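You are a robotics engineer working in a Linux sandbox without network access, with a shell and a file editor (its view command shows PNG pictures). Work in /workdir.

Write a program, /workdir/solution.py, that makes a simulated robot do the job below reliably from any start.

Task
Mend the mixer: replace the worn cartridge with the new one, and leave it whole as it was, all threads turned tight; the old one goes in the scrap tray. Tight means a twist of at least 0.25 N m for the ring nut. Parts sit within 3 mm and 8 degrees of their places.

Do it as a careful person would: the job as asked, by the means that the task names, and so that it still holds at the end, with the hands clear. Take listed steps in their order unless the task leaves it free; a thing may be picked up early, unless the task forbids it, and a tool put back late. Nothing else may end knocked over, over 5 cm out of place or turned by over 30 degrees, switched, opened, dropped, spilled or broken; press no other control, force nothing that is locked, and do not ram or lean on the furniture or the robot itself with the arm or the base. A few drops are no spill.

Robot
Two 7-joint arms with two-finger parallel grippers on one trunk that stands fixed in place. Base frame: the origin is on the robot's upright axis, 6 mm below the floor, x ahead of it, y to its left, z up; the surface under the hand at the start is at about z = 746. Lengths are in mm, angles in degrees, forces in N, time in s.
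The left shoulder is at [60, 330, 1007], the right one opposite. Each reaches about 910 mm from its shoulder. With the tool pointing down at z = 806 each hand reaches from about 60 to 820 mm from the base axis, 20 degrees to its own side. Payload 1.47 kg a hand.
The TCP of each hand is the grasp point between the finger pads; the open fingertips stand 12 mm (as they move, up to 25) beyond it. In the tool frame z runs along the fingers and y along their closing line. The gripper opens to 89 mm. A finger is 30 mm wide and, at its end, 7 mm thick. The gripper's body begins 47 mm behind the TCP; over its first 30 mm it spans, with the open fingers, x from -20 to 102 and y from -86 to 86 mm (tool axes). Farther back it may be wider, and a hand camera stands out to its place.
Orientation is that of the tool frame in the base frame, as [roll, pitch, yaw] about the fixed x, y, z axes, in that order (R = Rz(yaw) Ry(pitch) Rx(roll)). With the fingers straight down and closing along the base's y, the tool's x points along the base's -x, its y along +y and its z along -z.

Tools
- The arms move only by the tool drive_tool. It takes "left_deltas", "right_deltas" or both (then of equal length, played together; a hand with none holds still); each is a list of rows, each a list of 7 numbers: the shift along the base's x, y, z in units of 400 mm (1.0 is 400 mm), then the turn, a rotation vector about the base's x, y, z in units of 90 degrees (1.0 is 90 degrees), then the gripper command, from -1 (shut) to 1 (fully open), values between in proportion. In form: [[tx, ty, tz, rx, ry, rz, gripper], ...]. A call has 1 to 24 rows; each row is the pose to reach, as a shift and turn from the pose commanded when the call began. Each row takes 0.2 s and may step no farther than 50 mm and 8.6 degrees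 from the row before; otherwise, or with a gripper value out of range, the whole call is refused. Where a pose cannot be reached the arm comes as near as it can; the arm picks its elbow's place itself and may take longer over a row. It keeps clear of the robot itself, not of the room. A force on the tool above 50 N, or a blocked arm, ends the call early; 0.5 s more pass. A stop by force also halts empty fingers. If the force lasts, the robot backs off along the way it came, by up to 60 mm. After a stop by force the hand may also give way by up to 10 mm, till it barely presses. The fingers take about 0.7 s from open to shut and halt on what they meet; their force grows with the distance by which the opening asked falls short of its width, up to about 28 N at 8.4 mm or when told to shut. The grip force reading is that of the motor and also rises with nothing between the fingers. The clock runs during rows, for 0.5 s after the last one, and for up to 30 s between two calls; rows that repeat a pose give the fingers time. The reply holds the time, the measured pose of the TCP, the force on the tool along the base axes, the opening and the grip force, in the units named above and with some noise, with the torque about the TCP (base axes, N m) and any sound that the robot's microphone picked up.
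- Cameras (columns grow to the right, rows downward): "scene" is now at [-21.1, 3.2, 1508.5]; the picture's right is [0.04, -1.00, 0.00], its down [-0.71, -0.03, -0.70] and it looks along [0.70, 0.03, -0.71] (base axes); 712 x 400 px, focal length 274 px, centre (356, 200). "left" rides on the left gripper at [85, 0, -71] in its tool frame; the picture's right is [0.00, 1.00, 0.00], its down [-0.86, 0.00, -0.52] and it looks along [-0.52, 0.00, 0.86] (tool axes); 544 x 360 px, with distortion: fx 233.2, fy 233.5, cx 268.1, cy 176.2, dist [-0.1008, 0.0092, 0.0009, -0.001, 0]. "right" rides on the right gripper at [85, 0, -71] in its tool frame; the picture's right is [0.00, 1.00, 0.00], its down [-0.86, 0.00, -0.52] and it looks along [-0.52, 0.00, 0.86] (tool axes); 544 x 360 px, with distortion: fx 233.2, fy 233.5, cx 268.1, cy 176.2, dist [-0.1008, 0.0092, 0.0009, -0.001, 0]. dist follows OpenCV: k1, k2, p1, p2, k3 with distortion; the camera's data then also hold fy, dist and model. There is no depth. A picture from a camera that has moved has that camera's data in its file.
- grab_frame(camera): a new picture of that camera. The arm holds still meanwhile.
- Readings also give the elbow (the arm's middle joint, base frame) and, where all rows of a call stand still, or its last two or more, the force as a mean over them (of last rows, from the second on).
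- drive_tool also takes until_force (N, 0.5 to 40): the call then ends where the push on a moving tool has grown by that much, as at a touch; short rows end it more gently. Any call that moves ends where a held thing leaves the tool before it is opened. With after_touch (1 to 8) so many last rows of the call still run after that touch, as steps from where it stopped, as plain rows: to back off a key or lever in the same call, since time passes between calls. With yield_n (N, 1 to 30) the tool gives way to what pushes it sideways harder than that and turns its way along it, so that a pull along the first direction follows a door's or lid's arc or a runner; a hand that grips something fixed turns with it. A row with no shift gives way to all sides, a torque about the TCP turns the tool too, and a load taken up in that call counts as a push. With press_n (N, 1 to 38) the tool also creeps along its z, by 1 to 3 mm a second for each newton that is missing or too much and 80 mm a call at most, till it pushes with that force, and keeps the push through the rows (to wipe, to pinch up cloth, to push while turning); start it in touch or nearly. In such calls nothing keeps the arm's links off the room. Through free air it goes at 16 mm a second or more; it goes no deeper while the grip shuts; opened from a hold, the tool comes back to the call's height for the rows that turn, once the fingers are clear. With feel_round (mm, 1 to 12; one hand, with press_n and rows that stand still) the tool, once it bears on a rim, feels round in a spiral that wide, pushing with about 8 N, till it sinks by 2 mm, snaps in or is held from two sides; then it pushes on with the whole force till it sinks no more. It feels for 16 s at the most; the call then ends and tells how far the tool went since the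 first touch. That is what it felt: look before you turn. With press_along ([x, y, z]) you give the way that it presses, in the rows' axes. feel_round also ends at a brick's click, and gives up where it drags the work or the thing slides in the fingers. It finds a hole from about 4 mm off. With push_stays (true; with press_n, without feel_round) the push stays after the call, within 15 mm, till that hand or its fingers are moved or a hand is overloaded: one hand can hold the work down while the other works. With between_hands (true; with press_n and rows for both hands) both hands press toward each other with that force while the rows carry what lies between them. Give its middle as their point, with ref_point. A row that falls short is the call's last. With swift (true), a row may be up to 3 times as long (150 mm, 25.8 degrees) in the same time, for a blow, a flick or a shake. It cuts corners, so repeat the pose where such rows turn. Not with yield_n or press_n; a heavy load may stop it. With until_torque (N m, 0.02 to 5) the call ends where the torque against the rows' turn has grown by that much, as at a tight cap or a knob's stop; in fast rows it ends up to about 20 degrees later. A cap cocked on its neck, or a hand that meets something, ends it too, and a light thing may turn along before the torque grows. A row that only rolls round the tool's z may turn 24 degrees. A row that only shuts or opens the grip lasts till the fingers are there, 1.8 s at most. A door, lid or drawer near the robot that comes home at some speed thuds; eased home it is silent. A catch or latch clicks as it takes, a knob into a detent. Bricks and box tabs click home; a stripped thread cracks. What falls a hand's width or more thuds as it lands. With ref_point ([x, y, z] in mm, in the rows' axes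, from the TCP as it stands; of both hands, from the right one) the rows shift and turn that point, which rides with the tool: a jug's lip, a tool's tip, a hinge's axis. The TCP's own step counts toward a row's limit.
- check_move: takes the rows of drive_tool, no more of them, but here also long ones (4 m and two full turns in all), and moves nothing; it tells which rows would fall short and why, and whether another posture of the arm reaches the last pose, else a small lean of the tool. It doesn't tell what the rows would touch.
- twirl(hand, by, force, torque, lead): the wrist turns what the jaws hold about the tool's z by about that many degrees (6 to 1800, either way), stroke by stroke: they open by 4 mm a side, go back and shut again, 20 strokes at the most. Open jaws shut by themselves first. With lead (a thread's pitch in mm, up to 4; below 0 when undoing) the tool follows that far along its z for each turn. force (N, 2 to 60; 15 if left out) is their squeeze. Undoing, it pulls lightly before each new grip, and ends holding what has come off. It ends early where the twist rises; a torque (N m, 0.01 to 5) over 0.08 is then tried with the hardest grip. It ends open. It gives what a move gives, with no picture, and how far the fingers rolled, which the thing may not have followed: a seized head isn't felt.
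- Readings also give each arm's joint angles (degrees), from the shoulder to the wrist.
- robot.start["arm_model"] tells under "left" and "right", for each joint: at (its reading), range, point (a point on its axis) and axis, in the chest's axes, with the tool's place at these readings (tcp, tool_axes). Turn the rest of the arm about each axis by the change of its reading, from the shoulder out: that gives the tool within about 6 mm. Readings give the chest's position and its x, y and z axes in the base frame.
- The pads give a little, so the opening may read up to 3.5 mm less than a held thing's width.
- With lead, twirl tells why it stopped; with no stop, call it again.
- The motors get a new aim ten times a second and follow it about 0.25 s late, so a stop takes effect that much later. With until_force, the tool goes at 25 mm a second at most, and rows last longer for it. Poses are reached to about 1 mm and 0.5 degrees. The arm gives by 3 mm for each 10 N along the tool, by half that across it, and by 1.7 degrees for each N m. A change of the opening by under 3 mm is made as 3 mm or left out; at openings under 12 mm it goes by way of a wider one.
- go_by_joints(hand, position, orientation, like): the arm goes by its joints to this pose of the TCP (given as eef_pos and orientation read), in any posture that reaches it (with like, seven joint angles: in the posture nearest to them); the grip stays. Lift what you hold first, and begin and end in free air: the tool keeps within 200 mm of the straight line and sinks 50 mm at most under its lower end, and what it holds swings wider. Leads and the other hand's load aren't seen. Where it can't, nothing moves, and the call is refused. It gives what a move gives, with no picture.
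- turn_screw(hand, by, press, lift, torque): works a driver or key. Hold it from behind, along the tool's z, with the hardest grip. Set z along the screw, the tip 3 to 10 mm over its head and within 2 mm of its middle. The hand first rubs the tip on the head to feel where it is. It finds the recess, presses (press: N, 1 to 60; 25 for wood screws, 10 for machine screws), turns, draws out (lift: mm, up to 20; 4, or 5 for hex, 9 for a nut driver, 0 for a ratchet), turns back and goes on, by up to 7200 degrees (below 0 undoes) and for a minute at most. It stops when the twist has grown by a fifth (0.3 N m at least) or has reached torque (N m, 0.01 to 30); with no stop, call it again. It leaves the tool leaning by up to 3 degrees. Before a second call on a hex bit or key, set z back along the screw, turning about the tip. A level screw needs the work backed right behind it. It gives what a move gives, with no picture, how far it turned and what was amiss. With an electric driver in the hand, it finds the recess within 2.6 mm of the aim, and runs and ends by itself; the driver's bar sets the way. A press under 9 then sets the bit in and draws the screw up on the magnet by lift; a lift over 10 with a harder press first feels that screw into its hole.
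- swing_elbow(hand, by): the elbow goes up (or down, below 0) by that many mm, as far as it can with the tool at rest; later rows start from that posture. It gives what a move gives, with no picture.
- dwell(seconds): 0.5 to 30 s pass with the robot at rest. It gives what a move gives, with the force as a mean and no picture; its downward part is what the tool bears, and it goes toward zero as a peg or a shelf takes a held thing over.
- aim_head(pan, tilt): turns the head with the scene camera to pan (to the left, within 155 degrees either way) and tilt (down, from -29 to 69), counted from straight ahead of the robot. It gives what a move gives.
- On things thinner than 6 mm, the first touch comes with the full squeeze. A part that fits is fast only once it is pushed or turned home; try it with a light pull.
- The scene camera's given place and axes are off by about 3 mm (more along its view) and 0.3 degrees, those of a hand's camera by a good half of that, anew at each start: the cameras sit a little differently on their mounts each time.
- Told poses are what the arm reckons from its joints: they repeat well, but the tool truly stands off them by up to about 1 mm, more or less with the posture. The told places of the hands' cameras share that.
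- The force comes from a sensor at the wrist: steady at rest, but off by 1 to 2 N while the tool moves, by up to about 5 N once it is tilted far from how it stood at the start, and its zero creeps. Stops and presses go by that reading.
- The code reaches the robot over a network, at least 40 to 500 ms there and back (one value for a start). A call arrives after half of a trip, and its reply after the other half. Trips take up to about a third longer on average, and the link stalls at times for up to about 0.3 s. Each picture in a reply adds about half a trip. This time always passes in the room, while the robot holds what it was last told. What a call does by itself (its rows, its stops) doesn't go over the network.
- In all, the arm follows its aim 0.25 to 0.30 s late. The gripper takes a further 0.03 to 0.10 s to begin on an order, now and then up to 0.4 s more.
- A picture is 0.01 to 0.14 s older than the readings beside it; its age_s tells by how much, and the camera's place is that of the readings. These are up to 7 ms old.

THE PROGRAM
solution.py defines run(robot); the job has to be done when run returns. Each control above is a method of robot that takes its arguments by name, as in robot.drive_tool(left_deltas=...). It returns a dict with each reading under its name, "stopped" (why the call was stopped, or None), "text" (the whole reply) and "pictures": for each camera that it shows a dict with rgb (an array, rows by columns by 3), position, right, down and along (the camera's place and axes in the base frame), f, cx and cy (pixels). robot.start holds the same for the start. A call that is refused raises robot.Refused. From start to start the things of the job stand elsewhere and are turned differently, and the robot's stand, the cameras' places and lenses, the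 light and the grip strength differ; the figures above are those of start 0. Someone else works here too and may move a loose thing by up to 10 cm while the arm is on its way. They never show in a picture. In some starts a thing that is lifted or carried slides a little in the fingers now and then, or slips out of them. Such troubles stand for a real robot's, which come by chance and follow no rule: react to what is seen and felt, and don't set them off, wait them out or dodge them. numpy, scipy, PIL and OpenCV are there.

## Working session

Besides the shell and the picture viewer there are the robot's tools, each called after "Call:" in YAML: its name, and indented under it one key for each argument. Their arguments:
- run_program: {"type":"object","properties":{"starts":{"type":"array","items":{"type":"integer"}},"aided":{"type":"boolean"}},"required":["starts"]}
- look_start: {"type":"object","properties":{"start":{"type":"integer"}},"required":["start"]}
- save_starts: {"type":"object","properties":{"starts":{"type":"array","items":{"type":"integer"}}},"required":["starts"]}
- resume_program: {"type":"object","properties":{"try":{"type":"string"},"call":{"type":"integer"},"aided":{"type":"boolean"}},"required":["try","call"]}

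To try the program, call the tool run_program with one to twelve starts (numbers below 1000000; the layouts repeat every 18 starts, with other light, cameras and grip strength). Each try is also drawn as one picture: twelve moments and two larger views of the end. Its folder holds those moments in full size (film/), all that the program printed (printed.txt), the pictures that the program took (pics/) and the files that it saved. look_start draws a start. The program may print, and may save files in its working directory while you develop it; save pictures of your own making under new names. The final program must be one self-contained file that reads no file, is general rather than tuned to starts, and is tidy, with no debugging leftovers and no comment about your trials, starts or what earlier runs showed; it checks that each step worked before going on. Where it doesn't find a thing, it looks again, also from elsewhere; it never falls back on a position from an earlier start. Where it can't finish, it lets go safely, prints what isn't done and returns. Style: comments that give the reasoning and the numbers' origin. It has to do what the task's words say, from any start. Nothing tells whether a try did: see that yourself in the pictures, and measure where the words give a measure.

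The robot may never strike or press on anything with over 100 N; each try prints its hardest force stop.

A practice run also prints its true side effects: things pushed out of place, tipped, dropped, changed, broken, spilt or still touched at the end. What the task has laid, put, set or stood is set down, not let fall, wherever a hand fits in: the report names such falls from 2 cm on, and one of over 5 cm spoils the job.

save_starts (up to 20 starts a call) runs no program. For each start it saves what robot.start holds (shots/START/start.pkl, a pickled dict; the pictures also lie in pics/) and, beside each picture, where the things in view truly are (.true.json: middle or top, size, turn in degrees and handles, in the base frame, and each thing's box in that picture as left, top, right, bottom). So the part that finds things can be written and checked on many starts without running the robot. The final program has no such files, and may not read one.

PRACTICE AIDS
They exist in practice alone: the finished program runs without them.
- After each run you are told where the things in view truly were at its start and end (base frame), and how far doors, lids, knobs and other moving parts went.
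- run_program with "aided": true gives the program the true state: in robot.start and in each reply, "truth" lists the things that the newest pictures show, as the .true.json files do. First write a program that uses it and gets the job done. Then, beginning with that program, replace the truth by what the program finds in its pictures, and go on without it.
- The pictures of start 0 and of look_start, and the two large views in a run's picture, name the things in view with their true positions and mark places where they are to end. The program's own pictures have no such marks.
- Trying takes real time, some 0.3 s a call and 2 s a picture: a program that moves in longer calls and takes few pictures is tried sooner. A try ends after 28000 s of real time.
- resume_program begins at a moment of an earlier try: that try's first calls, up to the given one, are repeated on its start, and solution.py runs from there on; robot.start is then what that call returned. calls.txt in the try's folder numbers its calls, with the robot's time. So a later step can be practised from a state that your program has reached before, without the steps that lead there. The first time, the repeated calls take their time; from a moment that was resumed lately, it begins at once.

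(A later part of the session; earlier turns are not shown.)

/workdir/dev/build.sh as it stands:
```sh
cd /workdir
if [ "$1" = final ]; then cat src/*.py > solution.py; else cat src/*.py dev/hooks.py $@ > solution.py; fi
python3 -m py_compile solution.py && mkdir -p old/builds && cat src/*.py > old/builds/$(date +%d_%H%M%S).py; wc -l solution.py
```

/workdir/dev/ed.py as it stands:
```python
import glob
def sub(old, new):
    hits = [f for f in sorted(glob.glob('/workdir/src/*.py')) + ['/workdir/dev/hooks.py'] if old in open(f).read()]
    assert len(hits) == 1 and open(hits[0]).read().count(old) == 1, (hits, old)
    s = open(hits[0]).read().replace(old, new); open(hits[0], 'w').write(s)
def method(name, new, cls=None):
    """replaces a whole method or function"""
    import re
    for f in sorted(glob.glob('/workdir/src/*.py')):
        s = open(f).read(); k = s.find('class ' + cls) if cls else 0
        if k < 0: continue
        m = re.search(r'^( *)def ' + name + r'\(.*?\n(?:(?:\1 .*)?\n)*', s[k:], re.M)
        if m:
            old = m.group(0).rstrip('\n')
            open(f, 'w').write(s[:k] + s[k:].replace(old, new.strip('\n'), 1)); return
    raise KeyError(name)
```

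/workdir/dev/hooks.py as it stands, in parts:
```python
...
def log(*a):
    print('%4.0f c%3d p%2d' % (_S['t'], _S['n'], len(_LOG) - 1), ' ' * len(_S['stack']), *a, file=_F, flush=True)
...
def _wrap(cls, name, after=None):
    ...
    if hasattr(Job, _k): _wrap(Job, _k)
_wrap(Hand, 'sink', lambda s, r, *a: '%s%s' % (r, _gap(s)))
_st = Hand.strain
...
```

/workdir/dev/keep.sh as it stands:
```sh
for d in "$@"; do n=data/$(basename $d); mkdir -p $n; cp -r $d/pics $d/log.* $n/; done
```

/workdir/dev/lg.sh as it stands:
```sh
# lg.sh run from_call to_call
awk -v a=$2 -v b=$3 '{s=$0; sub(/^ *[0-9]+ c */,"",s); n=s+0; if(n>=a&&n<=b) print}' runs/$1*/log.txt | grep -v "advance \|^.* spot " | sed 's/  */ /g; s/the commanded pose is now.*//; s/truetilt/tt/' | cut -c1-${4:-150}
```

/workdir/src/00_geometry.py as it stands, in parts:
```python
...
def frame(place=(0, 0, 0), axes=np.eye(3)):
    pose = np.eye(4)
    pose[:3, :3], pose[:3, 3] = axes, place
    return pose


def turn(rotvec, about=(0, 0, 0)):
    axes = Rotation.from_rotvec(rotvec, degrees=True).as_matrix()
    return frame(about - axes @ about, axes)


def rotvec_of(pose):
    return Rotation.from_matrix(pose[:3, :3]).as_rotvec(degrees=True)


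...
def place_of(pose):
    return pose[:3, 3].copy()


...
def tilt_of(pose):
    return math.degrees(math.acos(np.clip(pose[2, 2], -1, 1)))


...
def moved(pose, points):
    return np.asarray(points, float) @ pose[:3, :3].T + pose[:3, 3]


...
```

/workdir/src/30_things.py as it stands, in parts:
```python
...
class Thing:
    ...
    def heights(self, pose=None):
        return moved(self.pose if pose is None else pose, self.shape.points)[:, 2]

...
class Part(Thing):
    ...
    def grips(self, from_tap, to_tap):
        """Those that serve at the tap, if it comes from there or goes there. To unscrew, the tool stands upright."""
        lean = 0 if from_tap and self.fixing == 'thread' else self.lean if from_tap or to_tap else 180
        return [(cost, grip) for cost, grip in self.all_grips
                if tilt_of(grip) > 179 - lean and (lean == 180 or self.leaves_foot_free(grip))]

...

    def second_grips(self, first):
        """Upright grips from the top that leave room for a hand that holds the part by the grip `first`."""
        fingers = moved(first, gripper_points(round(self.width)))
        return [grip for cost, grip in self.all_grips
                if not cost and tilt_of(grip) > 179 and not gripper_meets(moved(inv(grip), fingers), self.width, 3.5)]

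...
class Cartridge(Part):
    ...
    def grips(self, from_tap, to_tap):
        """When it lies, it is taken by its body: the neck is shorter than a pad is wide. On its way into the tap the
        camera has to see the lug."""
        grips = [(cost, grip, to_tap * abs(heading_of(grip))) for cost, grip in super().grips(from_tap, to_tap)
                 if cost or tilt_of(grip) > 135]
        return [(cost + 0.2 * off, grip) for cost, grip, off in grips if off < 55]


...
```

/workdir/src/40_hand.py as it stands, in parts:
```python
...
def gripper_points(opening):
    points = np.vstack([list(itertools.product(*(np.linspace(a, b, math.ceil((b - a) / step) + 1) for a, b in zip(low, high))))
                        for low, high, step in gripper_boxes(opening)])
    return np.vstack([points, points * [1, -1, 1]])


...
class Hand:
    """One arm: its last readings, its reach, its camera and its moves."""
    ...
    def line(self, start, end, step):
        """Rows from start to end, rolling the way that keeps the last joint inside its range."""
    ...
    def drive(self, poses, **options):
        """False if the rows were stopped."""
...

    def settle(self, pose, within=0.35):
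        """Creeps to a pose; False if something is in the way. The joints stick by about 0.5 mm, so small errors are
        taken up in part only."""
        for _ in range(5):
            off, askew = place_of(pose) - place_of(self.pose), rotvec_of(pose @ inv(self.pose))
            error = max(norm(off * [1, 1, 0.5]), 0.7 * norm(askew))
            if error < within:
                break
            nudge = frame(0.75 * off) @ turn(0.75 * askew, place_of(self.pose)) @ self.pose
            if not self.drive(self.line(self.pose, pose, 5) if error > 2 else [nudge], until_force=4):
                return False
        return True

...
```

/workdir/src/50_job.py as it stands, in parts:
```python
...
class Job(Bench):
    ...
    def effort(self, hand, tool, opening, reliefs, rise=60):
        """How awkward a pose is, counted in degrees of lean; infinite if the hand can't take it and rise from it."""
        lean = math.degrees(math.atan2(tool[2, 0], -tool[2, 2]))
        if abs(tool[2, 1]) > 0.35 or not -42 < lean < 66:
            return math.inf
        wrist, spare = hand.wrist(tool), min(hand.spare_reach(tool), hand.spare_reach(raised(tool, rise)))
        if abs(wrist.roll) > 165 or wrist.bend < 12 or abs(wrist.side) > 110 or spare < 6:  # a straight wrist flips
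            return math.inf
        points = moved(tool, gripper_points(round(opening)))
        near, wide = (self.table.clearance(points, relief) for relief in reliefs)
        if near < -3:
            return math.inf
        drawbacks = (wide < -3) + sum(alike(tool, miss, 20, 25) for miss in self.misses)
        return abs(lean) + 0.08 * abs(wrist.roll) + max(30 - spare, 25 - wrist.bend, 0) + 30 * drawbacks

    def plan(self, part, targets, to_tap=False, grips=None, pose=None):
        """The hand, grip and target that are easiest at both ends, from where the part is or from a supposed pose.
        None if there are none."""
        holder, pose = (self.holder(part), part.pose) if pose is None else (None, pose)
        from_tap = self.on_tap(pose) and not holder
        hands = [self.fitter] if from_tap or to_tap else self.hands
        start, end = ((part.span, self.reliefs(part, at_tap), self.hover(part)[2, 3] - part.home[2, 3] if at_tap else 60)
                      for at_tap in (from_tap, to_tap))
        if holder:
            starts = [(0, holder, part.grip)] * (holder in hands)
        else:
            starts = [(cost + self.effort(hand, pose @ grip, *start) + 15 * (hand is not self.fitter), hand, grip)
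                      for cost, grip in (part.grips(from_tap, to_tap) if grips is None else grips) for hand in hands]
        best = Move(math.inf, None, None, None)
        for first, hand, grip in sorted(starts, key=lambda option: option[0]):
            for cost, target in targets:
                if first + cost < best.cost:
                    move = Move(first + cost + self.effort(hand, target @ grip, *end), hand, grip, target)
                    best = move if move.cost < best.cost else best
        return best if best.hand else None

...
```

```bash
cd /workdir && sed -n 100,150p runs/033_start182/log.txt | sed 's/  */ /g' | cut -c1-200; grep -n "^ *2[12][0-9]\b" runs/033_start182/calls.txt | head -24 | cut -c1-260; ls runs/033_start182
```

```text
 562 c207 p32 sightings new cartridge 0.77:507,112,753:t90 0.44:501,135,737:t0 (7s cpu)
 582 c212 p34 sightings new cartridge 0.82:507,112,752:t90 0.78:507,112,753:t90 
 582 c212 p34 confirm new cartridge True 
 582 c212 p34 find new cartridge None m0.82 [508. 112.6 752.7] h-173.0 t90.0 ERR [0.6 0.1 1.2] yaw -90.0 truetilt 90 (9s cpu)
 582 c212 p34 plan new cartridge None 
 582 c212 p34 plan new cartridge left cost 150 side 70 lean -40 -> [436. 126. 737.5] h-152.4 t0.0 
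 595 c216 p35 check new cartridge True m0.72 [507.8 113.2 752.7] h-172.9 t90.0 ERR [0.3 0.7 1.2] yaw -89.9 truetilt 90 
 601 c218 p35 sink False 
 601 c219 p36 check new cartridge True m0.82 [507.7 113.2 752.7] h-172.7 t90.0 ERR [0.2 0.6 1.2] yaw -89.7 truetilt 90 
 616 c229 p38 sightings new cartridge 0.75:507,112,751:t90 0.74:507,112,753:t90 0.43:506,126,733:t0 0.43:506,126,733:t0 (7s cpu)
 637 c234 p40 sightings new cartridge 0.76:507,112,753:t89 0.75:507,112,753:t89 
 637 c234 p40 confirm new cartridge True 
 637 c234 p40 find new cartridge None m0.76 [507.8 112.8 753.5] h-173.3 t90.0 ERR [0.6 0.3 2. ] yaw -90.3 truetilt 90 (10s cpu)
 637 c234 p40 pick_up new cartridge False (10s cpu)
 637 c234 p40 rearrange new cartridge None (10s cpu)
 637 c234 p40 advance new cartridge False (10s cpu)
 637 c234 p40 plan new cartridge None 
 637 c234 p40 plan new cartridge left cost 180 side 70 lean -40 -> [436. 126. 737.5] h-152.4 t0.0 
 650 c238 p41 check new cartridge True m0.71 [507.7 113.4 753.5] h-172.9 t90.0 ERR [0.2 0.8 2. ] yaw -89.9 truetilt 90 
 655 c240 p41 sink False 
 655 c241 p42 check new cartridge True m0.80 [507.5 113.6 753.5] h-172.8 t90.0 ERR [-0. 1.1 2. ] yaw -89.8 truetilt 90 
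 666 c247 p44 sightings new cartridge 0.71:507,112,753:t89 0.71:507,112,753:t90 0.44:506,126,734:t0 (6s cpu)
 687 c252 p46 sightings new cartridge 0.81:507,112,752:t90 0.80:507,112,752:t89 
 687 c252 p46 confirm new cartridge True 
 687 c252 p46 find new cartridge None m0.81 [507.9 112.7 752.7] h-173.1 t90.0 ERR [0.6 0.2 1.2] yaw -90.1 truetilt 90 (9s cpu)
 687 c252 p46 pick_up new cartridge False (10s cpu)
 687 c252 p46 rearrange new cartridge None (10s cpu)
 687 c252 p46 advance new cartridge False (10s cpu)
 687 c252 p46 plan new cartridge None 
 687 c252 p46 plan new cartridge left cost 210 side 70 lean -40 -> [436. 126. 737.5] h-152.4 t0.0 
 699 c256 p47 check new cartridge True m0.71 [507.7 113.2 752.7] h-172.8 t90.0 ERR [0.3 0.7 1.2] yaw -89.8 truetilt 90 
 705 c258 p47 sink False 
 705 c259 p48 check new cartridge True m0.80 [507.8 113.5 752.7] h-172.7 t90.0 ERR [0.3 1. 1.1] yaw -89.7 truetilt 90 
 713 c265 p48 grasp new cartridge True dw 0.1 F 28.2 
 713 c265 p48 pick_up new cartridge True 
 720 c268 p49 regard new cartridge m0.49 d[1.7 0.5 1.3] rot[6.4 4.1 7.1] ERR [ 0.4 3.4 -1.4] yaw -15.5 truetilt 4 
 720 c268 p49 set_down new cartridge False 
 720 c268 p49 rearrange new cartridge None 
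 720 c268 p49 advance new cartridge False 
 720 c268 p49 plan new cartridge None 
 720 c268 p49 plan new cartridge None 
 720 c268 p49 plan new cartridge left cost 63 side 50 lean -40 -> [436. 126. 737.5] h-152.4 t0.0 
 720 c268 p49 plan new cartridge left cost 64 side 50 lean -40 -> [436. 126. 737.5] h-152.4 t0.0 
 720 c268 p49 plan new cartridge left cost 66 side 50 lean -40 -> [436. 126. 737.5] h-152.4 t0.0 
 720 c268 p49 plan new cartridge left cost 64 side -130 lean 0 -> [436. 126. 737.5] h177.6 t0.0 
 720 c268 p49 plan new cartridge left cost 63 side -130 lean 0 -> [436. 126. 737.5] h177.6 t0.0 
 720 c268 p49 plan new cartridge left cost 64 side -130 lean 10 -> [436. 126. 737.5] h177.6 t0.0 
 720 c268 p49 plan new cartridge left cost 64 side -130 lean 20 -> [436. 126. 737.5] h177.6 t0.0 
 720 c268 p49 plan new cartridge left cost 62 side -130 lean 15 -> [436. 126. 737.5] h177.6 t0.0 
 720 c268 p49 plan new cartridge left cost 60 side -130 lean 0 -> [436. 126. 737.5] h177.6 t0.0 
 720 c268 p49 plan new cartridge left cost 60 side -130 lean 0 -> [436. 126. 737.5] h177.6 t0.0 
210:210 579.7 s drive_tool
211:211 582.5 s drive_tool
212:212 582.9 s grab_frame
213:213 591.7 s drive_tool
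214:214 593.5 s drive_tool
215:215 595.0 s drive_tool
216:216 595.3 s grab_frame
217:217 597.3 s drive_tool
218:218 600.7 s drive_tool
219:219 601.1 s grab_frame
220:220 602.5 s drive_tool
221:221 603.6 s drive_tool
222:222 604.7 s drive_tool
223:223 605.7 s drive_tool
224:224 607.2 s drive_tool
225:225 611.1 s drive_tool
226:226 612.6 s drive_tool
227:227 612.9 s grab_frame
228:228 615.9 s drive_tool
229:229 616.3 s grab_frame
calls.txt
film
film.png
log.joints
log.json
log.txt
pics
printed.txt
solution.py
```

```bash
cd /workdir && awk '$1>=213 && $1<=228' runs/033_start182/log.joints; sed -n 233,280p runs/033_start182/log.txt | sed 's/  */ /g' | cut -c1-170
```

```text
213 left 501.0 176.0 856.0 48 | -12.0 10.0 15.0 133.0 64.0 52.0 -122.0 | -66.0 54.0 -123.0 300.0
214 left 500.0 178.0 822.0 50 | -17.0 17.0 19.0 133.0 66.0 50.0 -135.0 | -70.0 54.0 -137.0 299.0
215 left 500.0 178.0 822.0 50 | -17.0 17.0 19.0 133.0 66.0 50.0 -135.0 | -70.0 54.0 -136.0 300.0
217 left 500.0 178.0 806.0 50 | -17.0 18.0 19.0 134.0 70.0 47.0 -141.0 | -74.0 52.0 -143.0 307.0
218 left 500.0 178.0 765.0 50 | -17.0 25.0 19.0 132.0 73.0 43.0 -147.0 | -79.0 50.0 -149.0 300.0
220 left 500.0 178.0 763.0 50 | -17.0 26.0 19.0 132.0 73.0 43.0 -147.0 | -79.0 50.0 -149.0 299.0
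221 left 500.0 178.0 763.0 50 | -17.0 26.0 19.0 132.0 73.0 43.0 -147.0 | -79.0 50.0 -149.0 299.0
222 left 500.0 179.0 763.0 51 | -17.0 26.0 19.0 132.0 73.0 44.0 -148.0 | -79.0 51.0 -150.0 299.0
223 left 500.0 178.0 763.0 50 | -17.0 26.0 19.0 132.0 73.0 44.0 -147.0 | -78.0 51.0 -149.0 298.0
224 left 499.0 179.0 763.0 50 | -17.0 26.0 19.0 132.0 74.0 43.0 -147.0 | -79.0 50.0 -149.0 301.0
225 left 438.0 69.0 928.0 31 | -12.0 -20.0 51.0 149.0 45.0 17.0 -34.0 | -2.0 11.0 -2.0 365.0
226 left 438.0 69.0 928.0 31 | -12.0 -20.0 51.0 149.0 45.0 17.0 -34.0 | -2.0 11.0 -2.0 365.0
228 left 434.0 190.0 927.0 31 | -12.0 -32.0 39.0 160.0 50.0 21.0 -36.0 | -1.0 13.0 -1.0 423.0
1104 c411 p77 plan stop ring left cost 0 side 170 lean 0 -> [689.9 209.1 834.1] h177.6 t0.0 
1111 c414 p78 check stop ring False m0.81 [503.3 197.5 737.5] h177.6 t0.0 ERR [ 6.3 -32.5 2.3] yaw -7.4 truetilt 0 
1119 c419 p80 sightings stop ring 0.95:496,230,737:t0 0.94:496,230,737:t0 0.43:481,239,753:t89 
1134 c424 p82 sightings stop ring 0.96:497,230,736:t0 0.95:497,230,736:t0 
1134 c424 p82 confirm stop ring True 
1134 c424 p82 find stop ring None m0.96 [497. 231. 736.4] h177.6 t0.0 ERR [0. 1. 1.2] yaw -7.4 truetilt 0 
1134 c424 p82 pick_up stop ring False 
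1134 c424 p82 advance stop ring False 
1134 c424 p82 plan stop ring left cost 0 side 170 lean 0 -> [689.9 209.1 834.1] h177.6 t0.0 
1142 c427 p83 check stop ring True m0.91 [497.1 230.7 736.4] h177.6 t0.0 ERR [0.1 0.7 1.2] yaw -7.4 truetilt 0 
1146 c429 p83 sink False 
1146 c430 p84 check stop ring True m0.90 [497.1 230.5 736.4] h177.6 t0.0 ERR [0.1 0.5 1.2] yaw -7.4 truetilt 0 
1149 c432 p84 grasp stop ring True dw 1.2 F 28.0 
1149 c432 p84 pick_up stop ring True 
1153 c434 p84 said: heard: thud
1154 c435 p84 DROPPED n stop ring [556.2 223.9 890.1] h177.6 t2.4
1154 c435 p84 advance stop ring RAISED Lost()
1162 c440 p86 sightings stop ring 0.92:514,218,737:t0 0.92:514,218,737:t0 
1177 c445 p88 sightings stop ring 0.95:514,218,737:t0 0.95:514,218,737:t0 
1177 c445 p88 confirm stop ring True 
1177 c445 p88 find stop ring None m0.95 [514.8 218.9 737.5] h177.6 t0.0 ERR [-0.2 -0.1 2.3] yaw -8.4 truetilt 0 
1177 c445 p88 plan stop ring left cost 0 side 170 lean 0 -> [689.9 209.1 834.1] h177.6 t0.0 
1184 c448 p89 check stop ring True m0.91 [516. 218.5 737.5] h177.6 t0.0 ERR [ 1. -0.5 2.3] yaw -8.4 truetilt 0 
1188 c450 p89 sink False 
1188 c451 p90 check stop ring True m0.87 [516.4 218.6 737.5] h177.6 t0.0 ERR [ 1.4 -0.4 2.3] yaw -8.4 truetilt 0 
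1194 c456 p90 grasp stop ring True dw 1.2 F 27.7 
1194 c456 p90 pick_up stop ring True 
1205 c460 p90 DROPPED v stop ring [515.8 199.4 820.4] h105.6 t49.5
1205 c460 p90 advance stop ring RAISED Lost()
1214 c465 p92 sightings stop ring 0.93:505,169,737:t0 0.93:505,169,737:t0 
1230 c470 p94 sightings stop ring 0.93:506,170,736:t0 0.45:508,167,737:t0 
1230 c470 p94 confirm stop ring True 
1230 c470 p94 find stop ring None m0.93 [506.3 170.1 736.3] h105.6 t0.0 ERR [0.3 1.1 1.1] yaw -6.4 truetilt 0 
1230 c470 p94 plan stop ring left cost 5 side -150 lean 0 -> [689.9 209.1 834.1] h177.6 t0.0 
1237 c473 p95 check stop ring False m0.93 [506.3 170.1 736.3] h105.6 t0.0 ERR [-50.7 -6.9 1.1] yaw -6.4 truetilt 0 
1246 c478 p97 sightings stop ring 0.95:556,177,737:t0 0.95:556,177,737:t0 
1261 c483 p99 sightings stop ring 0.96:557,177,737:t0 0.96:557,177,737:t0 
1261 c483 p99 confirm stop ring True 
1261 c483 p99 find stop ring None m0.96 [557.1 177.8 737.5] h105.6 t0.0 ERR [0.1 0.8 2.3] yaw -6.4 truetilt 0 
1261 c483 p99 pick_up stop ring False 
1261 c483 p99 advance stop ring False 
1261 c483 p99 plan stop ring left cost 23 side 130 lean 5 -> [689.9 209.1 834.1] h177.6 t0.0 
1272 c487 p100 check stop ring True m0.91 [556.6 177.2 737.5] h105.6 t0.0 ERR [-0.4 0.2 2.3] yaw -6.4 truetilt 0 
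1276 c489 p100 sink False 
1276 c490 p101 check stop ring True m0.87 [556.5 177.1 737.5] h105.6 t0.0 ERR [-0.5 0.1 2.3] yaw -6.4 truetilt 0 
1284 c496 p101 grasp stop ring True dw 0.5 F 27.7 
1284 c496 p101 pick_up stop ring True 
1292 c499 p101 DROPPED h stop ring [689.4 209. 888.2] h177.8 t0.4
```

```bash
cd /workdir && cat > /tmp/e.py <<'EOF'
import sys; sys.path.insert(0, '/workdir/dev')
from ed import *
method('settle', '''
    def settle(self, pose, within=0.35):
        """Creeps to a pose; False if something keeps it well off. The joints stick by about 0.5 mm, so small errors
        are taken up in part only."""
        for _ in range(5):
            off, askew = place_of(pose) - place_of(self.pose), rotvec_of(pose @ inv(self.pose))
            error = max(norm(off * [1, 1, 0.5]), 0.7 * norm(askew))
            nudge = frame(0.75 * off) @ turn(0.75 * askew, place_of(self.pose)) @ self.pose
            if error < within or not self.drive(self.line(self.pose, pose, 5) if error > 2 else [nudge], until_force=4):
                break
        return norm(place_of(pose) - place_of(self.pose)) < 2.5
''')
sub("if cost or tilt_of(grip) > 135]", "if cost or tilt_of(grip) > 145]")
sub("not -42 < lean < 66", "not -48 < lean < 69")
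sub('''    def second_grips(self, first):''', '''    def clears_ground(self, grip, pose):
        return moved(pose @ grip, gripper_points(round(self.width)))[:, 2].min() > self.heights(pose).min() + 0.5

    def second_grips(self, first):''')
sub('''                      for cost, grip in (part.grips(from_tap, to_tap) if grips is None else grips) for hand in hands]''',
'''                      for cost, grip in (part.grips(from_tap, to_tap) if grips is None else grips)
                      if part.clears_ground(grip, pose) for hand in hands]''')
sub("_wrap(Hand, 'sink',", """_se = Hand.settle
def _sett(self, pose, *a):
    r = _se(self, pose, *a)
    if self.stopped or not r: log('  settle blocked', r, place_of(pose) - place_of(self.pose), self.force - self.idle_force)
    return r
Hand.settle = _sett
_wrap(Hand, 'sink',""")
EOF
python3 /tmp/e.py && sh dev/build.sh
```

```text
1507 solution.py
```

Call:
run_program:
  starts: [198,199,200,201,202,203,204,205,206,207,208,209]
  aided: true

```text
start 198: the program ran to its end; ended at 861 s after 347 calls; force stops 1, the hardest at 50 N; side effects: none; picture: runs/034_start198/film.png
truly, at the start (base frame, mm): new cartridge middle [689.0, -25.0, 781.0], turned 138.0 degrees; dome cover middle [703.0, 111.0, 842.0], turned -91.0 degrees; tap lever middle [673.0, 112.0, 874.0], turned -91.0 degrees; scrap top [674.0, -177.0, 749.0], turned -114.0 degrees
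truly, at the end (base frame, mm): dome cover middle [703.0, 111.0, 842.0], turned -91.0 degrees; tap lever middle [673.0, 112.0, 874.0], turned -91.0 degrees; worn cartridge middle [673.0, -180.0, 784.0], turned -84.0 degrees; scrap top [674.0, -177.0, 749.0], turned -114.0 degrees

start 199: the program ran to its end; ended at 674 s after 286 calls; force stops 0; side effects: none; picture: runs/034_start199/film.png
truly, at the start (base frame, mm): new cartridge middle [722.0, -26.0, 779.0], turned 88.0 degrees; dome cover middle [680.0, 137.0, 844.0], turned -88.0 degrees; tap lever middle [649.0, 136.0, 878.0], turned -88.0 degrees; scrap top [611.0, -83.0, 746.0], turned -5.0 degrees; scrap tray middle [611.0, -83.0, 756.0], turned -5.0 degrees
truly, at the end (base frame, mm): dome cover middle [680.0, 137.0, 844.0], turned -88.0 degrees; tap lever middle [649.0, 137.0, 878.0], turned -89.0 degrees; worn cartridge middle [612.0, -83.0, 783.0], turned -109.0 degrees; scrap top [611.0, -83.0, 746.0], turned -5.0 degrees

start 200: the program ran to its end; ended at 691 s after 285 calls; force stops 0; side effects: none; picture: runs/034_start200/film.png
truly, at the start (base frame, mm): new cartridge middle [693.0, 118.0, 770.0], turned -87.0 degrees; dome cover middle [690.0, 209.0, 830.0], turned -92.0 degrees; tap lever middle [661.0, 210.0, 862.0], turned -92.0 degrees; scrap top [568.0, 49.0, 740.0], turned -85.0 degrees; scrap tray middle [568.0, 49.0, 749.0], turned -85.0 degrees
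truly, at the end (base frame, mm): dome cover middle [690.0, 209.0, 830.0], turned -93.0 degrees; tap lever middle [661.0, 210.0, 862.0], turned -92.0 degrees; worn cartridge middle [567.0, 50.0, 774.0], turned -115.0 degrees; scrap top [568.0, 49.0, 740.0], turned -85.0 degrees

start 201: the program ran to its end; ended at 754 s after 345 calls; force stops 0; side effects: none; picture: runs/034_start201/film.png
truly, at the start (base frame, mm): new cartridge middle [642.0, -207.0, 768.0], turned -112.0 degrees; dome cover middle [710.0, 128.0, 831.0], turned -88.0 degrees; tap lever middle [680.0, 127.0, 864.0], turned -88.0 degrees; scrap top [806.0, -190.0, 736.0], turned -76.0 degrees
truly, at the end (base frame, mm): dome cover middle [710.0, 128.0, 831.0], turned -88.0 degrees; tap lever middle [680.0, 127.0, 864.0], turned -88.0 degrees; worn cartridge middle [806.0, -188.0, 772.0], turned -165.0 degrees; scrap top [806.0, -190.0, 736.0], turned -76.0 degrees

start 202: the program ran to its end; ended at 825 s after 299 calls; force stops 0; side effects: none; picture: runs/034_start202/film.png
truly, at the start (base frame, mm): new cartridge middle [657.0, -19.0, 770.0], turned -110.0 degrees; dome cover middle [717.0, 88.0, 832.0], turned -92.0 degrees; tap lever middle [688.0, 90.0, 864.0], turned -92.0 degrees; scrap top [584.0, -162.0, 739.0], turned 55.0 degrees; scrap tray middle [584.0, -162.0, 748.0], turned 55.0 degrees
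truly, at the end (base frame, mm): dome cover middle [717.0, 88.0, 832.0], turned -91.0 degrees; tap lever middle [688.0, 90.0, 864.0], turned -92.0 degrees; worn cartridge middle [584.0, -161.0, 774.0], turned -108.0 degrees; scrap top [584.0, -162.0, 739.0], turned 55.0 degrees

start 203: the program ran to its end; ended at 781 s after 287 calls; force stops 0; side effects: none; picture: runs/034_start203/film.png
truly, at the start (base frame, mm): new cartridge middle [551.0, -18.0, 771.0], turned 152.0 degrees; dome cover middle [676.0, 149.0, 834.0], turned -89.0 degrees; tap lever middle [646.0, 149.0, 867.0], turned -89.0 degrees; scrap top [689.0, -28.0, 739.0], turned 24.0 degrees; scrap tray middle [689.0, -28.0, 748.0], turned 24.0 degrees
truly, at the end (base frame, mm): dome cover middle [676.0, 149.0, 834.0], turned -90.0 degrees; tap lever middle [646.0, 149.0, 867.0], turned -89.0 degrees; worn cartridge middle [688.0, -27.0, 775.0], turned -96.0 degrees; scrap top [689.0, -28.0, 739.0], turned 24.0 degrees

start 204: the program ran to its end; ended at 736 s after 308 calls; force stops 0; side effects: none; picture: runs/034_start204/film.png
truly, at the start (base frame, mm): new cartridge middle [765.0, 81.0, 765.0], turned 43.0 degrees; dome cover middle [690.0, 224.0, 828.0], turned -91.0 degrees; tap lever middle [661.0, 225.0, 860.0], turned -91.0 degrees; scrap top [531.0, 154.0, 734.0], turned 50.0 degrees; scrap tray middle [531.0, 154.0, 743.0], turned 50.0 degrees
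truly, at the end (base frame, mm): dome cover middle [690.0, 224.0, 828.0], turned -91.0 degrees; tap lever middle [661.0, 225.0, 860.0], turned -91.0 degrees; worn cartridge middle [532.0, 153.0, 769.0], turned -99.0 degrees; scrap top [531.0, 154.0, 734.0], turned 50.0 degrees; scrap tray middle [531.0, 154.0, 743.0], turned 50.0 degrees

start 205: the program ran to its end; ended at 1043 s after 405 calls; force stops 0; side effects: none; picture: runs/034_start205/film.png
truly, at the start (base frame, mm): new cartridge middle [541.0, 259.0, 769.0], turned 147.0 degrees; dome cover middle [669.0, 238.0, 831.0], turned -87.0 degrees; tap lever middle [639.0, 237.0, 864.0], turned -87.0 degrees; scrap top [510.0, 54.0, 737.0], turned -13.0 degrees; scrap tray middle [510.0, 54.0, 747.0], turned -13.0 degrees
truly, at the end (base frame, mm): dome cover middle [669.0, 238.0, 831.0], turned -87.0 degrees; tap lever middle [639.0, 237.0, 864.0], turned -88.0 degrees; worn cartridge middle [512.0, 56.0, 773.0], turned -119.0 degrees; scrap top [510.0, 54.0, 737.0], turned -13.0 degrees

start 206: the program ran to its end; ended at 863 s after 313 calls; force stops 1, the hardest at 50 N; side effects: none; picture: runs/034_start206/film.png
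truly, at the start (base frame, mm): new cartridge middle [714.0, -126.0, 770.0], turned 112.0 degrees; dome cover middle [669.0, 180.0, 831.0], turned -87.0 degrees; tap lever middle [641.0, 178.0, 862.0], turned -87.0 degrees; scrap top [685.0, 32.0, 740.0], turned -103.0 degrees; scrap tray middle [685.0, 32.0, 750.0], turned -103.0 degrees
truly, at the end (base frame, mm): dome cover middle [669.0, 180.0, 831.0], turned -88.0 degrees; tap lever middle [641.0, 178.0, 862.0], turned -86.0 degrees; worn cartridge middle [685.0, 32.0, 774.0], turned -102.0 degrees; scrap top [685.0, 32.0, 740.0], turned -103.0 degrees

start 207: the program ran to its end; ended at 675 s after 294 calls; force stops 0; side effects: none; picture: runs/034_start207/film.png
truly, at the start (base frame, mm): new cartridge middle [527.0, -64.0, 775.0], turned -45.0 degrees; dome cover middle [723.0, 163.0, 840.0], turned -92.0 degrees; tap lever middle [693.0, 164.0, 873.0], turned -92.0 degrees; scrap top [692.0, -88.0, 742.0], turned -79.0 degrees
truly, at the end (base frame, mm): dome cover middle [723.0, 163.0, 840.0], turned -92.0 degrees; tap lever middle [693.0, 165.0, 873.0], turned -93.0 degrees; worn cartridge middle [691.0, -85.0, 779.0], turned -108.0 degrees; scrap top [692.0, -88.0, 742.0], turned -79.0 degrees

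start 208: the program ran to its end; ended at 781 s after 322 calls; force stops 0; side effects: none; picture: runs/034_start208/film.png
truly, at the start (base frame, mm): new cartridge middle [722.0, 24.0, 776.0], turned -36.0 degrees; dome cover middle [719.0, 161.0, 840.0], turned -96.0 degrees; tap lever middle [689.0, 164.0, 874.0], turned -96.0 degrees; scrap top [582.0, -149.0, 743.0], turned -124.0 degrees; scrap tray middle [582.0, -149.0, 753.0], turned -124.0 degrees
truly, at the end (base frame, mm): dome cover middle [719.0, 161.0, 840.0], turned -95.0 degrees; tap lever middle [689.0, 164.0, 874.0], turned -96.0 degrees; worn cartridge middle [582.0, -147.0, 780.0], turned -117.0 degrees; scrap top [582.0, -149.0, 743.0], turned -124.0 degrees

start 209: the program ran to its end; ended at 879 s after 308 calls; force stops 0; side effects: none; picture: runs/034_start209/film.png
truly, at the start (base frame, mm): new cartridge middle [576.0, 206.0, 768.0], turned 123.0 degrees; dome cover middle [703.0, 304.0, 834.0], turned -84.0 degrees; tap lever middle [673.0, 300.0, 867.0], turned -84.0 degrees; scrap top [546.0, 56.0, 735.0], turned -102.0 degrees; scrap tray middle [546.0, 56.0, 745.0], turned -102.0 degrees
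truly, at the end (base frame, mm): dome cover middle [703.0, 304.0, 834.0], turned -84.0 degrees; tap lever middle [673.0, 300.0, 867.0], turned -83.0 degrees; worn cartridge middle [548.0, 56.0, 772.0], turned -102.0 degrees; scrap top [546.0, 56.0, 735.0], turned -102.0 degrees
```

```bash
cd /workdir; N=22 python3 dev/brief.py 034; cat runs/034*/printed.txt
```

```text
== 034_start198  861 c347 p55  END cpu 146
c132 p17 set_down worn False 
c166 p25 find worn m0.58 [466 -6 746] h-153 t0 ERR [0 0 0] yaw 1 tt 0 
c297 p46 check lever False ERR [ 46 -39 0]
c307 p50 find lever m0.75 [624 292 746] h168 t0 ERR [ 1 -1 0] yaw 0 tt 0 
c336 p53 said: heard: snap |  the force on the tool passed its limit at 50 N 
== 034_start199  674 c286 p39  END cpu 70

== 034_start200  691 c285 p39  END cpu 86

== 034_start201  754 c345 p50  END cpu 90
c208 p32 find ring nut m0.91 [506 120 732] h-178 t0 ERR [0 0 1] yaw 175 tt 0 
== 034_start202  824 c299 p39  END cpu 59

== 034_start203  781 c287 p39  END cpu 82

== 034_start204  736 c308 p43  END cpu 78

== 034_start205 1043 c405 p70  END cpu 229
c 91 p16 find stop ring m0.96 [461 205 733] h-178 t0 ERR [0 0 0] yaw -34 tt 0 
c143 p23 check new True m0.43 [542 257 736] h60 t0 ERR [ 2 -1 2] yaw 3 tt 0 
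c297 p47 find lever m0.79 [554 358 731] h-161 t0 ERR [ 1 0 -2] yaw 0 tt 0 
c321 p53 find lever m0.80 [545 356 732] h178 t0 ERR [ 2 0 -2] yaw 0 tt 0 
c341 p59 find lever m0.78 [540 360 732] h159 t0 ERR [ 1 0 -2] yaw 0 tt 0 
c364 p65 find lever m0.78 [560 370 732] h149 t0 ERR [ 1 0 -2] yaw 0 tt 0 
== 034_start206  863 c313 p43  END cpu 89
c303 p41 said: heard: snap |  the force on the tool passed its limit at 50 N 
== 034_start207  675 c294 p39  END cpu 67

== 034_start208  781 c322 p45  END cpu 105
c285 p40 find lever m0.77 [583 82 741 ] h155 t0 ERR [ 2 -1 2] yaw 0 tt 0 
== 034_start209  879 c308 p44  END cpu 127
c173 p23 check ring nut False ERR [66 13 2]
c183 p27 find ring nut m0.66 [537 536 733] h-173 t0 ERR [0 0 2] yaw 85 tt 0 
```

```bash
cd /workdir && sh dev/lg.sh 034_start198 325 340; echo; sh dev/lg.sh 034_start206 292 306; echo; sh dev/lg.sh 034_start198 120 168; echo; sh dev/lg.sh 034_start205 275 400 130; grep -h "strain -1" runs/034*/log.txt | sed 's/  */ /g' | awk '{print $7,$8,$10,$12,$14}' | tr '\n' ';'
```

```text
 833 c329 p53 sink True 
 841 c336 p53 said: heard: snap | stopped in row 2 (left hand): the force on the tool passed its limit at 50 N (the readings are from after the stop);
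 841 c336 p53 strain -1 True n8 gone 1.3 peak 20.1 side 6.9 
 841 c336 p53 press_home lever True 
 843 c339 p54 rise 0.75 score 110 next 70
 843 c339 p54 seated lever True 
 843 c339 p54 put_on lever True 
 843 c339 p54 bring lever None (49s cpu)

 834 c295 p41 sink True 
 845 c303 p41 said: heard: snap | stopped in row 2 (left hand): the force on the tool passed its limit at 50 N (the readings are from after the stop);
 845 c303 p41 strain -1 True n9 gone 1.3 peak 24.9 side 6.3 
 845 c303 p41 press_home lever True 
 847 c306 p42 rise 0.25 score 100 next 57
 847 c306 p42 seated lever True 
 847 c306 p42 put_on lever True 
 847 c306 p42 bring lever None 

 361 c129 p16 strain +1 True n13 gone 45.1 peak 14.1 side 2.3 gap 44.4 
 362 c130 p16 take_off worn cartridge True 
 367 c132 p17 regard worn cartridge m0.69 d[-1.7 -0.1 4.8] rot[-0.8 1.4 2.3] ERR [-1.5 -0.5 -3.3] yaw 1.2 tt 0 
 367 c132 p17 check scrap tray True m0.82 [ 673.2 -179.3 746.1] h65.9 t0.0 ERR [-0.8 -2.3 14.1] yaw -90.1 tt 0 
 367 c132 p17 set_down worn cartridge False 
 367 c132 p17 plan worn cartridge None 
 367 c132 p17 plan worn cartridge left cost 41 side 162 lean 19 -> [463. -3. 746.1] h-151.1 t0.0 
 375 c135 p18 regard worn cartridge m0.76 d[-0. -0. 0.] rot[-0.3 0. 0.8] ERR [-0.9 -0.9 -3.4] yaw 0.3 tt 2 
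 381 c137 p18 sink True gap -3.0 
 383 c140 p19 check worn cartridge True m0.70 [464.1 -3.8 746.1] h-153.7 t0.0 ERR [-0.1 -0.4 -0.1] yaw -1.7 tt 0 
 383 c140 p19 set_down worn cartridge True 
 383 c140 p19 rearrange worn cartridge None 
 383 c140 p19 plan worn cartridge right cost 15 side -170 lean 0 -> [ 673.2 -179.3 749.6] h-174.1 t0.0 
 396 c145 p20 check worn cartridge True m0.69 [463.9 -3.4 746.1] h-148.0 t0.0 ERR [-0.3 -0.1 -0.1] yaw 4.0 tt 0 
 401 c148 p20 sink False 
 401 c149 p21 check worn cartridge True m0.66 [463.6 -3.5 746.1] h-151.2 t0.0 ERR [-0.6 -0.1 -0.1] yaw 0.8 tt 0 
 408 c155 p21 grasp worn cartridge True dw -0.5 F 27.8 
 408 c155 p21 pick_up worn cartridge True 
 409 c156 p21 said: stopped in row 4 (right hand): the held thing left the tool; 
 409 c156 p21 set_down worn cartridge RAISED Lost()
 416 c161 p23 sightings worn cartridge 0.58:465,-5,746:t0 0.56:465,-5,746:t0 (19s cpu)
 449 c166 p25 sightings worn cartridge 0.58:465,-5,746:t0 0.58:465,-5,746:t0 
 449 c166 p25 confirm worn cartridge True 
 449 c166 p25 find worn cartridge None m0.58 [465.7 -5.6 746.1] h-153.0 t0.0 ERR [-0.5 -0.2 -0.1] yaw 1.0 tt 0 (22s cpu)
 449 c166 p25 plan worn cartridge right cost 15 side -170 lean 0 -> [ 673.2 -179.3 749.6] h-174.1 t0.0 

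 690 c277 p42 check lever True m0.76 [662.4 389.5 734.2] h-177.1 t0.0 ERR [1.9 0. 0.3] yaw -0.1 tt 0 
 695 c279 p42 sink False 
 695 c280 p43 check lever True m0.83 [662.3 389.4 734.2] h-177.8 t0.0 ERR [1.8 0.3 0.3] yaw -0.8 tt 0 
 702 c286 p43 grasp lever True dw -0.5 F 27.7 
 702 c286 p43 pick_up lever True 
 704 c287 p43 said: heard: thud | stopped in row 10 (left hand): the held thing left the tool; 
 704 c287 p43 put_on lever RAISED Lost()
 712 c292 p45 sightings lever 0.80:553,358,734:t0 0.80:553,358,734:t0 0.47:553,358,758:t180 0.41:553,357,758:t180 (37s cpu)
 755 c297 p47 sightings lever 0.79:554,357,731:t0 0.79:554,357,731:t0 0.44:553,358,758:t180 0.42:553,357,758:t180 (6s cpu)
 755 c297 p47 confirm lever True (6s cpu)
 755 c297 p47 find lever None m0.79 [554.1 357.7 731.4] h-160.9 t0.0 ERR [ 1.2 0.4 -2.5] yaw 0.1 tt 0 (43s cpu)
 755 c297 p47 plan lever left cost 1 side 170 lean 0 -> [668.9 238. 850. ] h-177.5 t0.0 
 767 c300 p48 check lever True m0.77 [552.4 357.1 731.4] h-160.3 t0.0 ERR [-0.4 -0.6 -2.5] yaw 0.7 tt 0 
 772 c302 p48 sink False 
 772 c303 p49 check lever True m0.67 [551.5 356.4 731.4] h-160.7 t0.0 ERR [-1.4 -1.1 -2.5] yaw 0.3 tt 0 
 779 c309 p49 grasp lever True dw -0.5 F 27.3 
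 779 c309 p49 pick_up lever True 
 781 c310 p49 said: stopped in row 6 (left hand): the held thing left the tool; 
 781 c310 p49 put_on lever RAISED Lost()
 789 c315 p51 sightings lever 0.81:544,355,734:t0 0.80:544,355,734:t0 0.48:544,355,758:t180 0.45:544,355,758:t180 (26s cpu)
 830 c321 p53 sightings lever 0.80:545,355,731:t0 0.80:545,355,731:t0 (6s cpu)
 830 c321 p53 confirm lever True (6s cpu)
 830 c321 p53 find lever None m0.80 [545.1 355.7 731.5] h178.1 t0.0 ERR [ 1.6 -0.4 -2.4] yaw 0.1 tt 0 (32s cpu)
 830 c321 p53 plan lever left cost 1 side 180 lean 0 -> [668.9 238. 850. ] h-177.5 t0.0 
 842 c324 p54 check lever True m0.76 [543.4 355.6 731.5] h177.4 t0.0 ERR [-0. -0.1 -2.4] yaw -0.6 tt 0 
 848 c326 p54 sink False 
 848 c327 p55 check lever True m0.70 [542.5 355.8 731.5] h177.3 t0.0 ERR [-0.9 0.2 -2.4] yaw -0.7 tt 0 
 852 c330 p55 grasp lever True dw 0.3 F 28.4 
 852 c330 p55 pick_up lever True 
 854 c331 p55 said: stopped in row 6 (left hand): the held thing left the tool; 
 854 c331 p55 put_on lever RAISED Lost()
 862 c336 p57 sightings lever 0.78:540,360,734:t0 0.77:540,360,734:t0 0.48:540,361,758:t180 0.41:540,360,758:t180 (25s cpu)
 901 c341 p59 sightings lever 0.78:540,360,731:t0 0.78:540,360,731:t0 0.48:539,361,758:t180 0.44:540,361,758:t179 (6s cpu)
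 901 c341 p59 confirm lever True (6s cpu)
 901 c341 p59 find lever None m0.78 [540.4 360.5 731.8] h159.1 t0.0 ERR [ 0.8 -0.3 -2.1] yaw 0.1 tt 0 (31s cpu)
 901 c341 p59 plan lever left cost 3 side 180 lean 0 -> [668.9 238. 850. ] h-177.5 t0.0 
 914 c344 p60 check lever True m0.83 [539.3 361. 731.8] h159.0 t0.0 ERR [-0.3 0.2 -2.1] yaw -0.0 tt 0 
 920 c347 p60 sink False 
 920 c348 p61 check lever True m0.64 [538.9 361.3 731.8] h159.1 t0.0 ERR [-0.8 0.4 -2.1] yaw 0.1 tt 0 
 926 c353 p61 grasp lever True dw 0.3 F 27.6 
 926 c353 p61 pick_up lever True 
 928 c354 p61 said: stopped in row 5 (left hand): the held thing left the tool; 
 928 c354 p61 put_on lever RAISED Lost()
 935 c359 p63 sightings lever 0.81:559,370,734:t0 0.80:559,370,734:t0 0.49:559,370,758:t180 (25s cpu)
 973 c364 p65 sightings lever 0.78:559,370,732:t0 0.78:559,370,732:t0 0.44:559,370,758:t180 0.43:559,371,758:t180 (6s cpu)
 973 c364 p65 confirm lever True (6s cpu)
 973 c364 p65 find lever None m0.78 [559.6 370.5 732.3] h148.7 t0.0 ERR [ 1.3 0.3 -1.5] yaw -0.3 tt 0 (31s cpu)
 973 c364 p65 plan lever left cost 4 side 170 lean 0 -> [668.9 238. 850. ] h-177.5 t0.0 
 988 c368 p66 check lever True m0.84 [558.9 370.9 732.3] h148.9 t0.0 ERR [ 0.5 0.6 -1.5] yaw -0.1 tt 0 
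 993 c370 p66 sink False 
 993 c371 p67 check lever True m0.76 [558.1 371.3 732.3] h149.0 t0.0 ERR [-0.3 1. -1.5] yaw -0.0 tt 0 
1000 c377 p67 grasp lever True dw -0.5 F 28.4 
1000 c377 p67 pick_up lever True 
1005 c379 p68 regard lever m0.86 d[-0.1 0.1 -0. ] rot[ 0. -0. -0.4] ERR [1.4 0. 0.4] yaw 0.8 tt 0 
1012 c382 p68 sink True gap 1.0 
1018 c387 p68 sink True 
1026 c394 p68 said: heard: snap
1027 c395 p68 strain -1 True n8 gone 2.3 peak 25.4 side 8.2 
1027 c395 p68 press_home lever True 
1030 c398 p69 rise 0.00 score 101 next 47
1030 c398 p69 seated lever True 
1030 c398 p69 put_on lever True 
1030 c398 p69 bring lever None (148s cpu)
n16 gone peak side gap;n5 gone peak side ;n8 gone peak side ;n15 gone peak side gap;n8 gone peak side ;n9 gone peak side ;n15 gone peak side gap;n7 gone peak side ;n8 gone peak side ;n16 gone peak side gap;n7 gone peak side ;n7 gone peak side ;n16 gone peak side gap;n6 gone peak side ;n9 gone peak side ;n16 gone peak side gap;n6 gone peak side ;n9 gone peak side ;n15 gone peak side gap;n9 gone peak side ;n7 gone peak side ;n15 gone peak side gap;n5 gone peak side ;n8 gone peak side ;n15 gone peak side gap;n6 gone peak side ;n9 gone peak side ;n16 gone peak side gap;n6 gone peak side ;n7 gone peak side ;n16 gone peak side gap;n7 gone peak side ;n10 gone peak side ;n16 gone peak side gap;n7 gone peak side ;n7 gone peak side ;
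```

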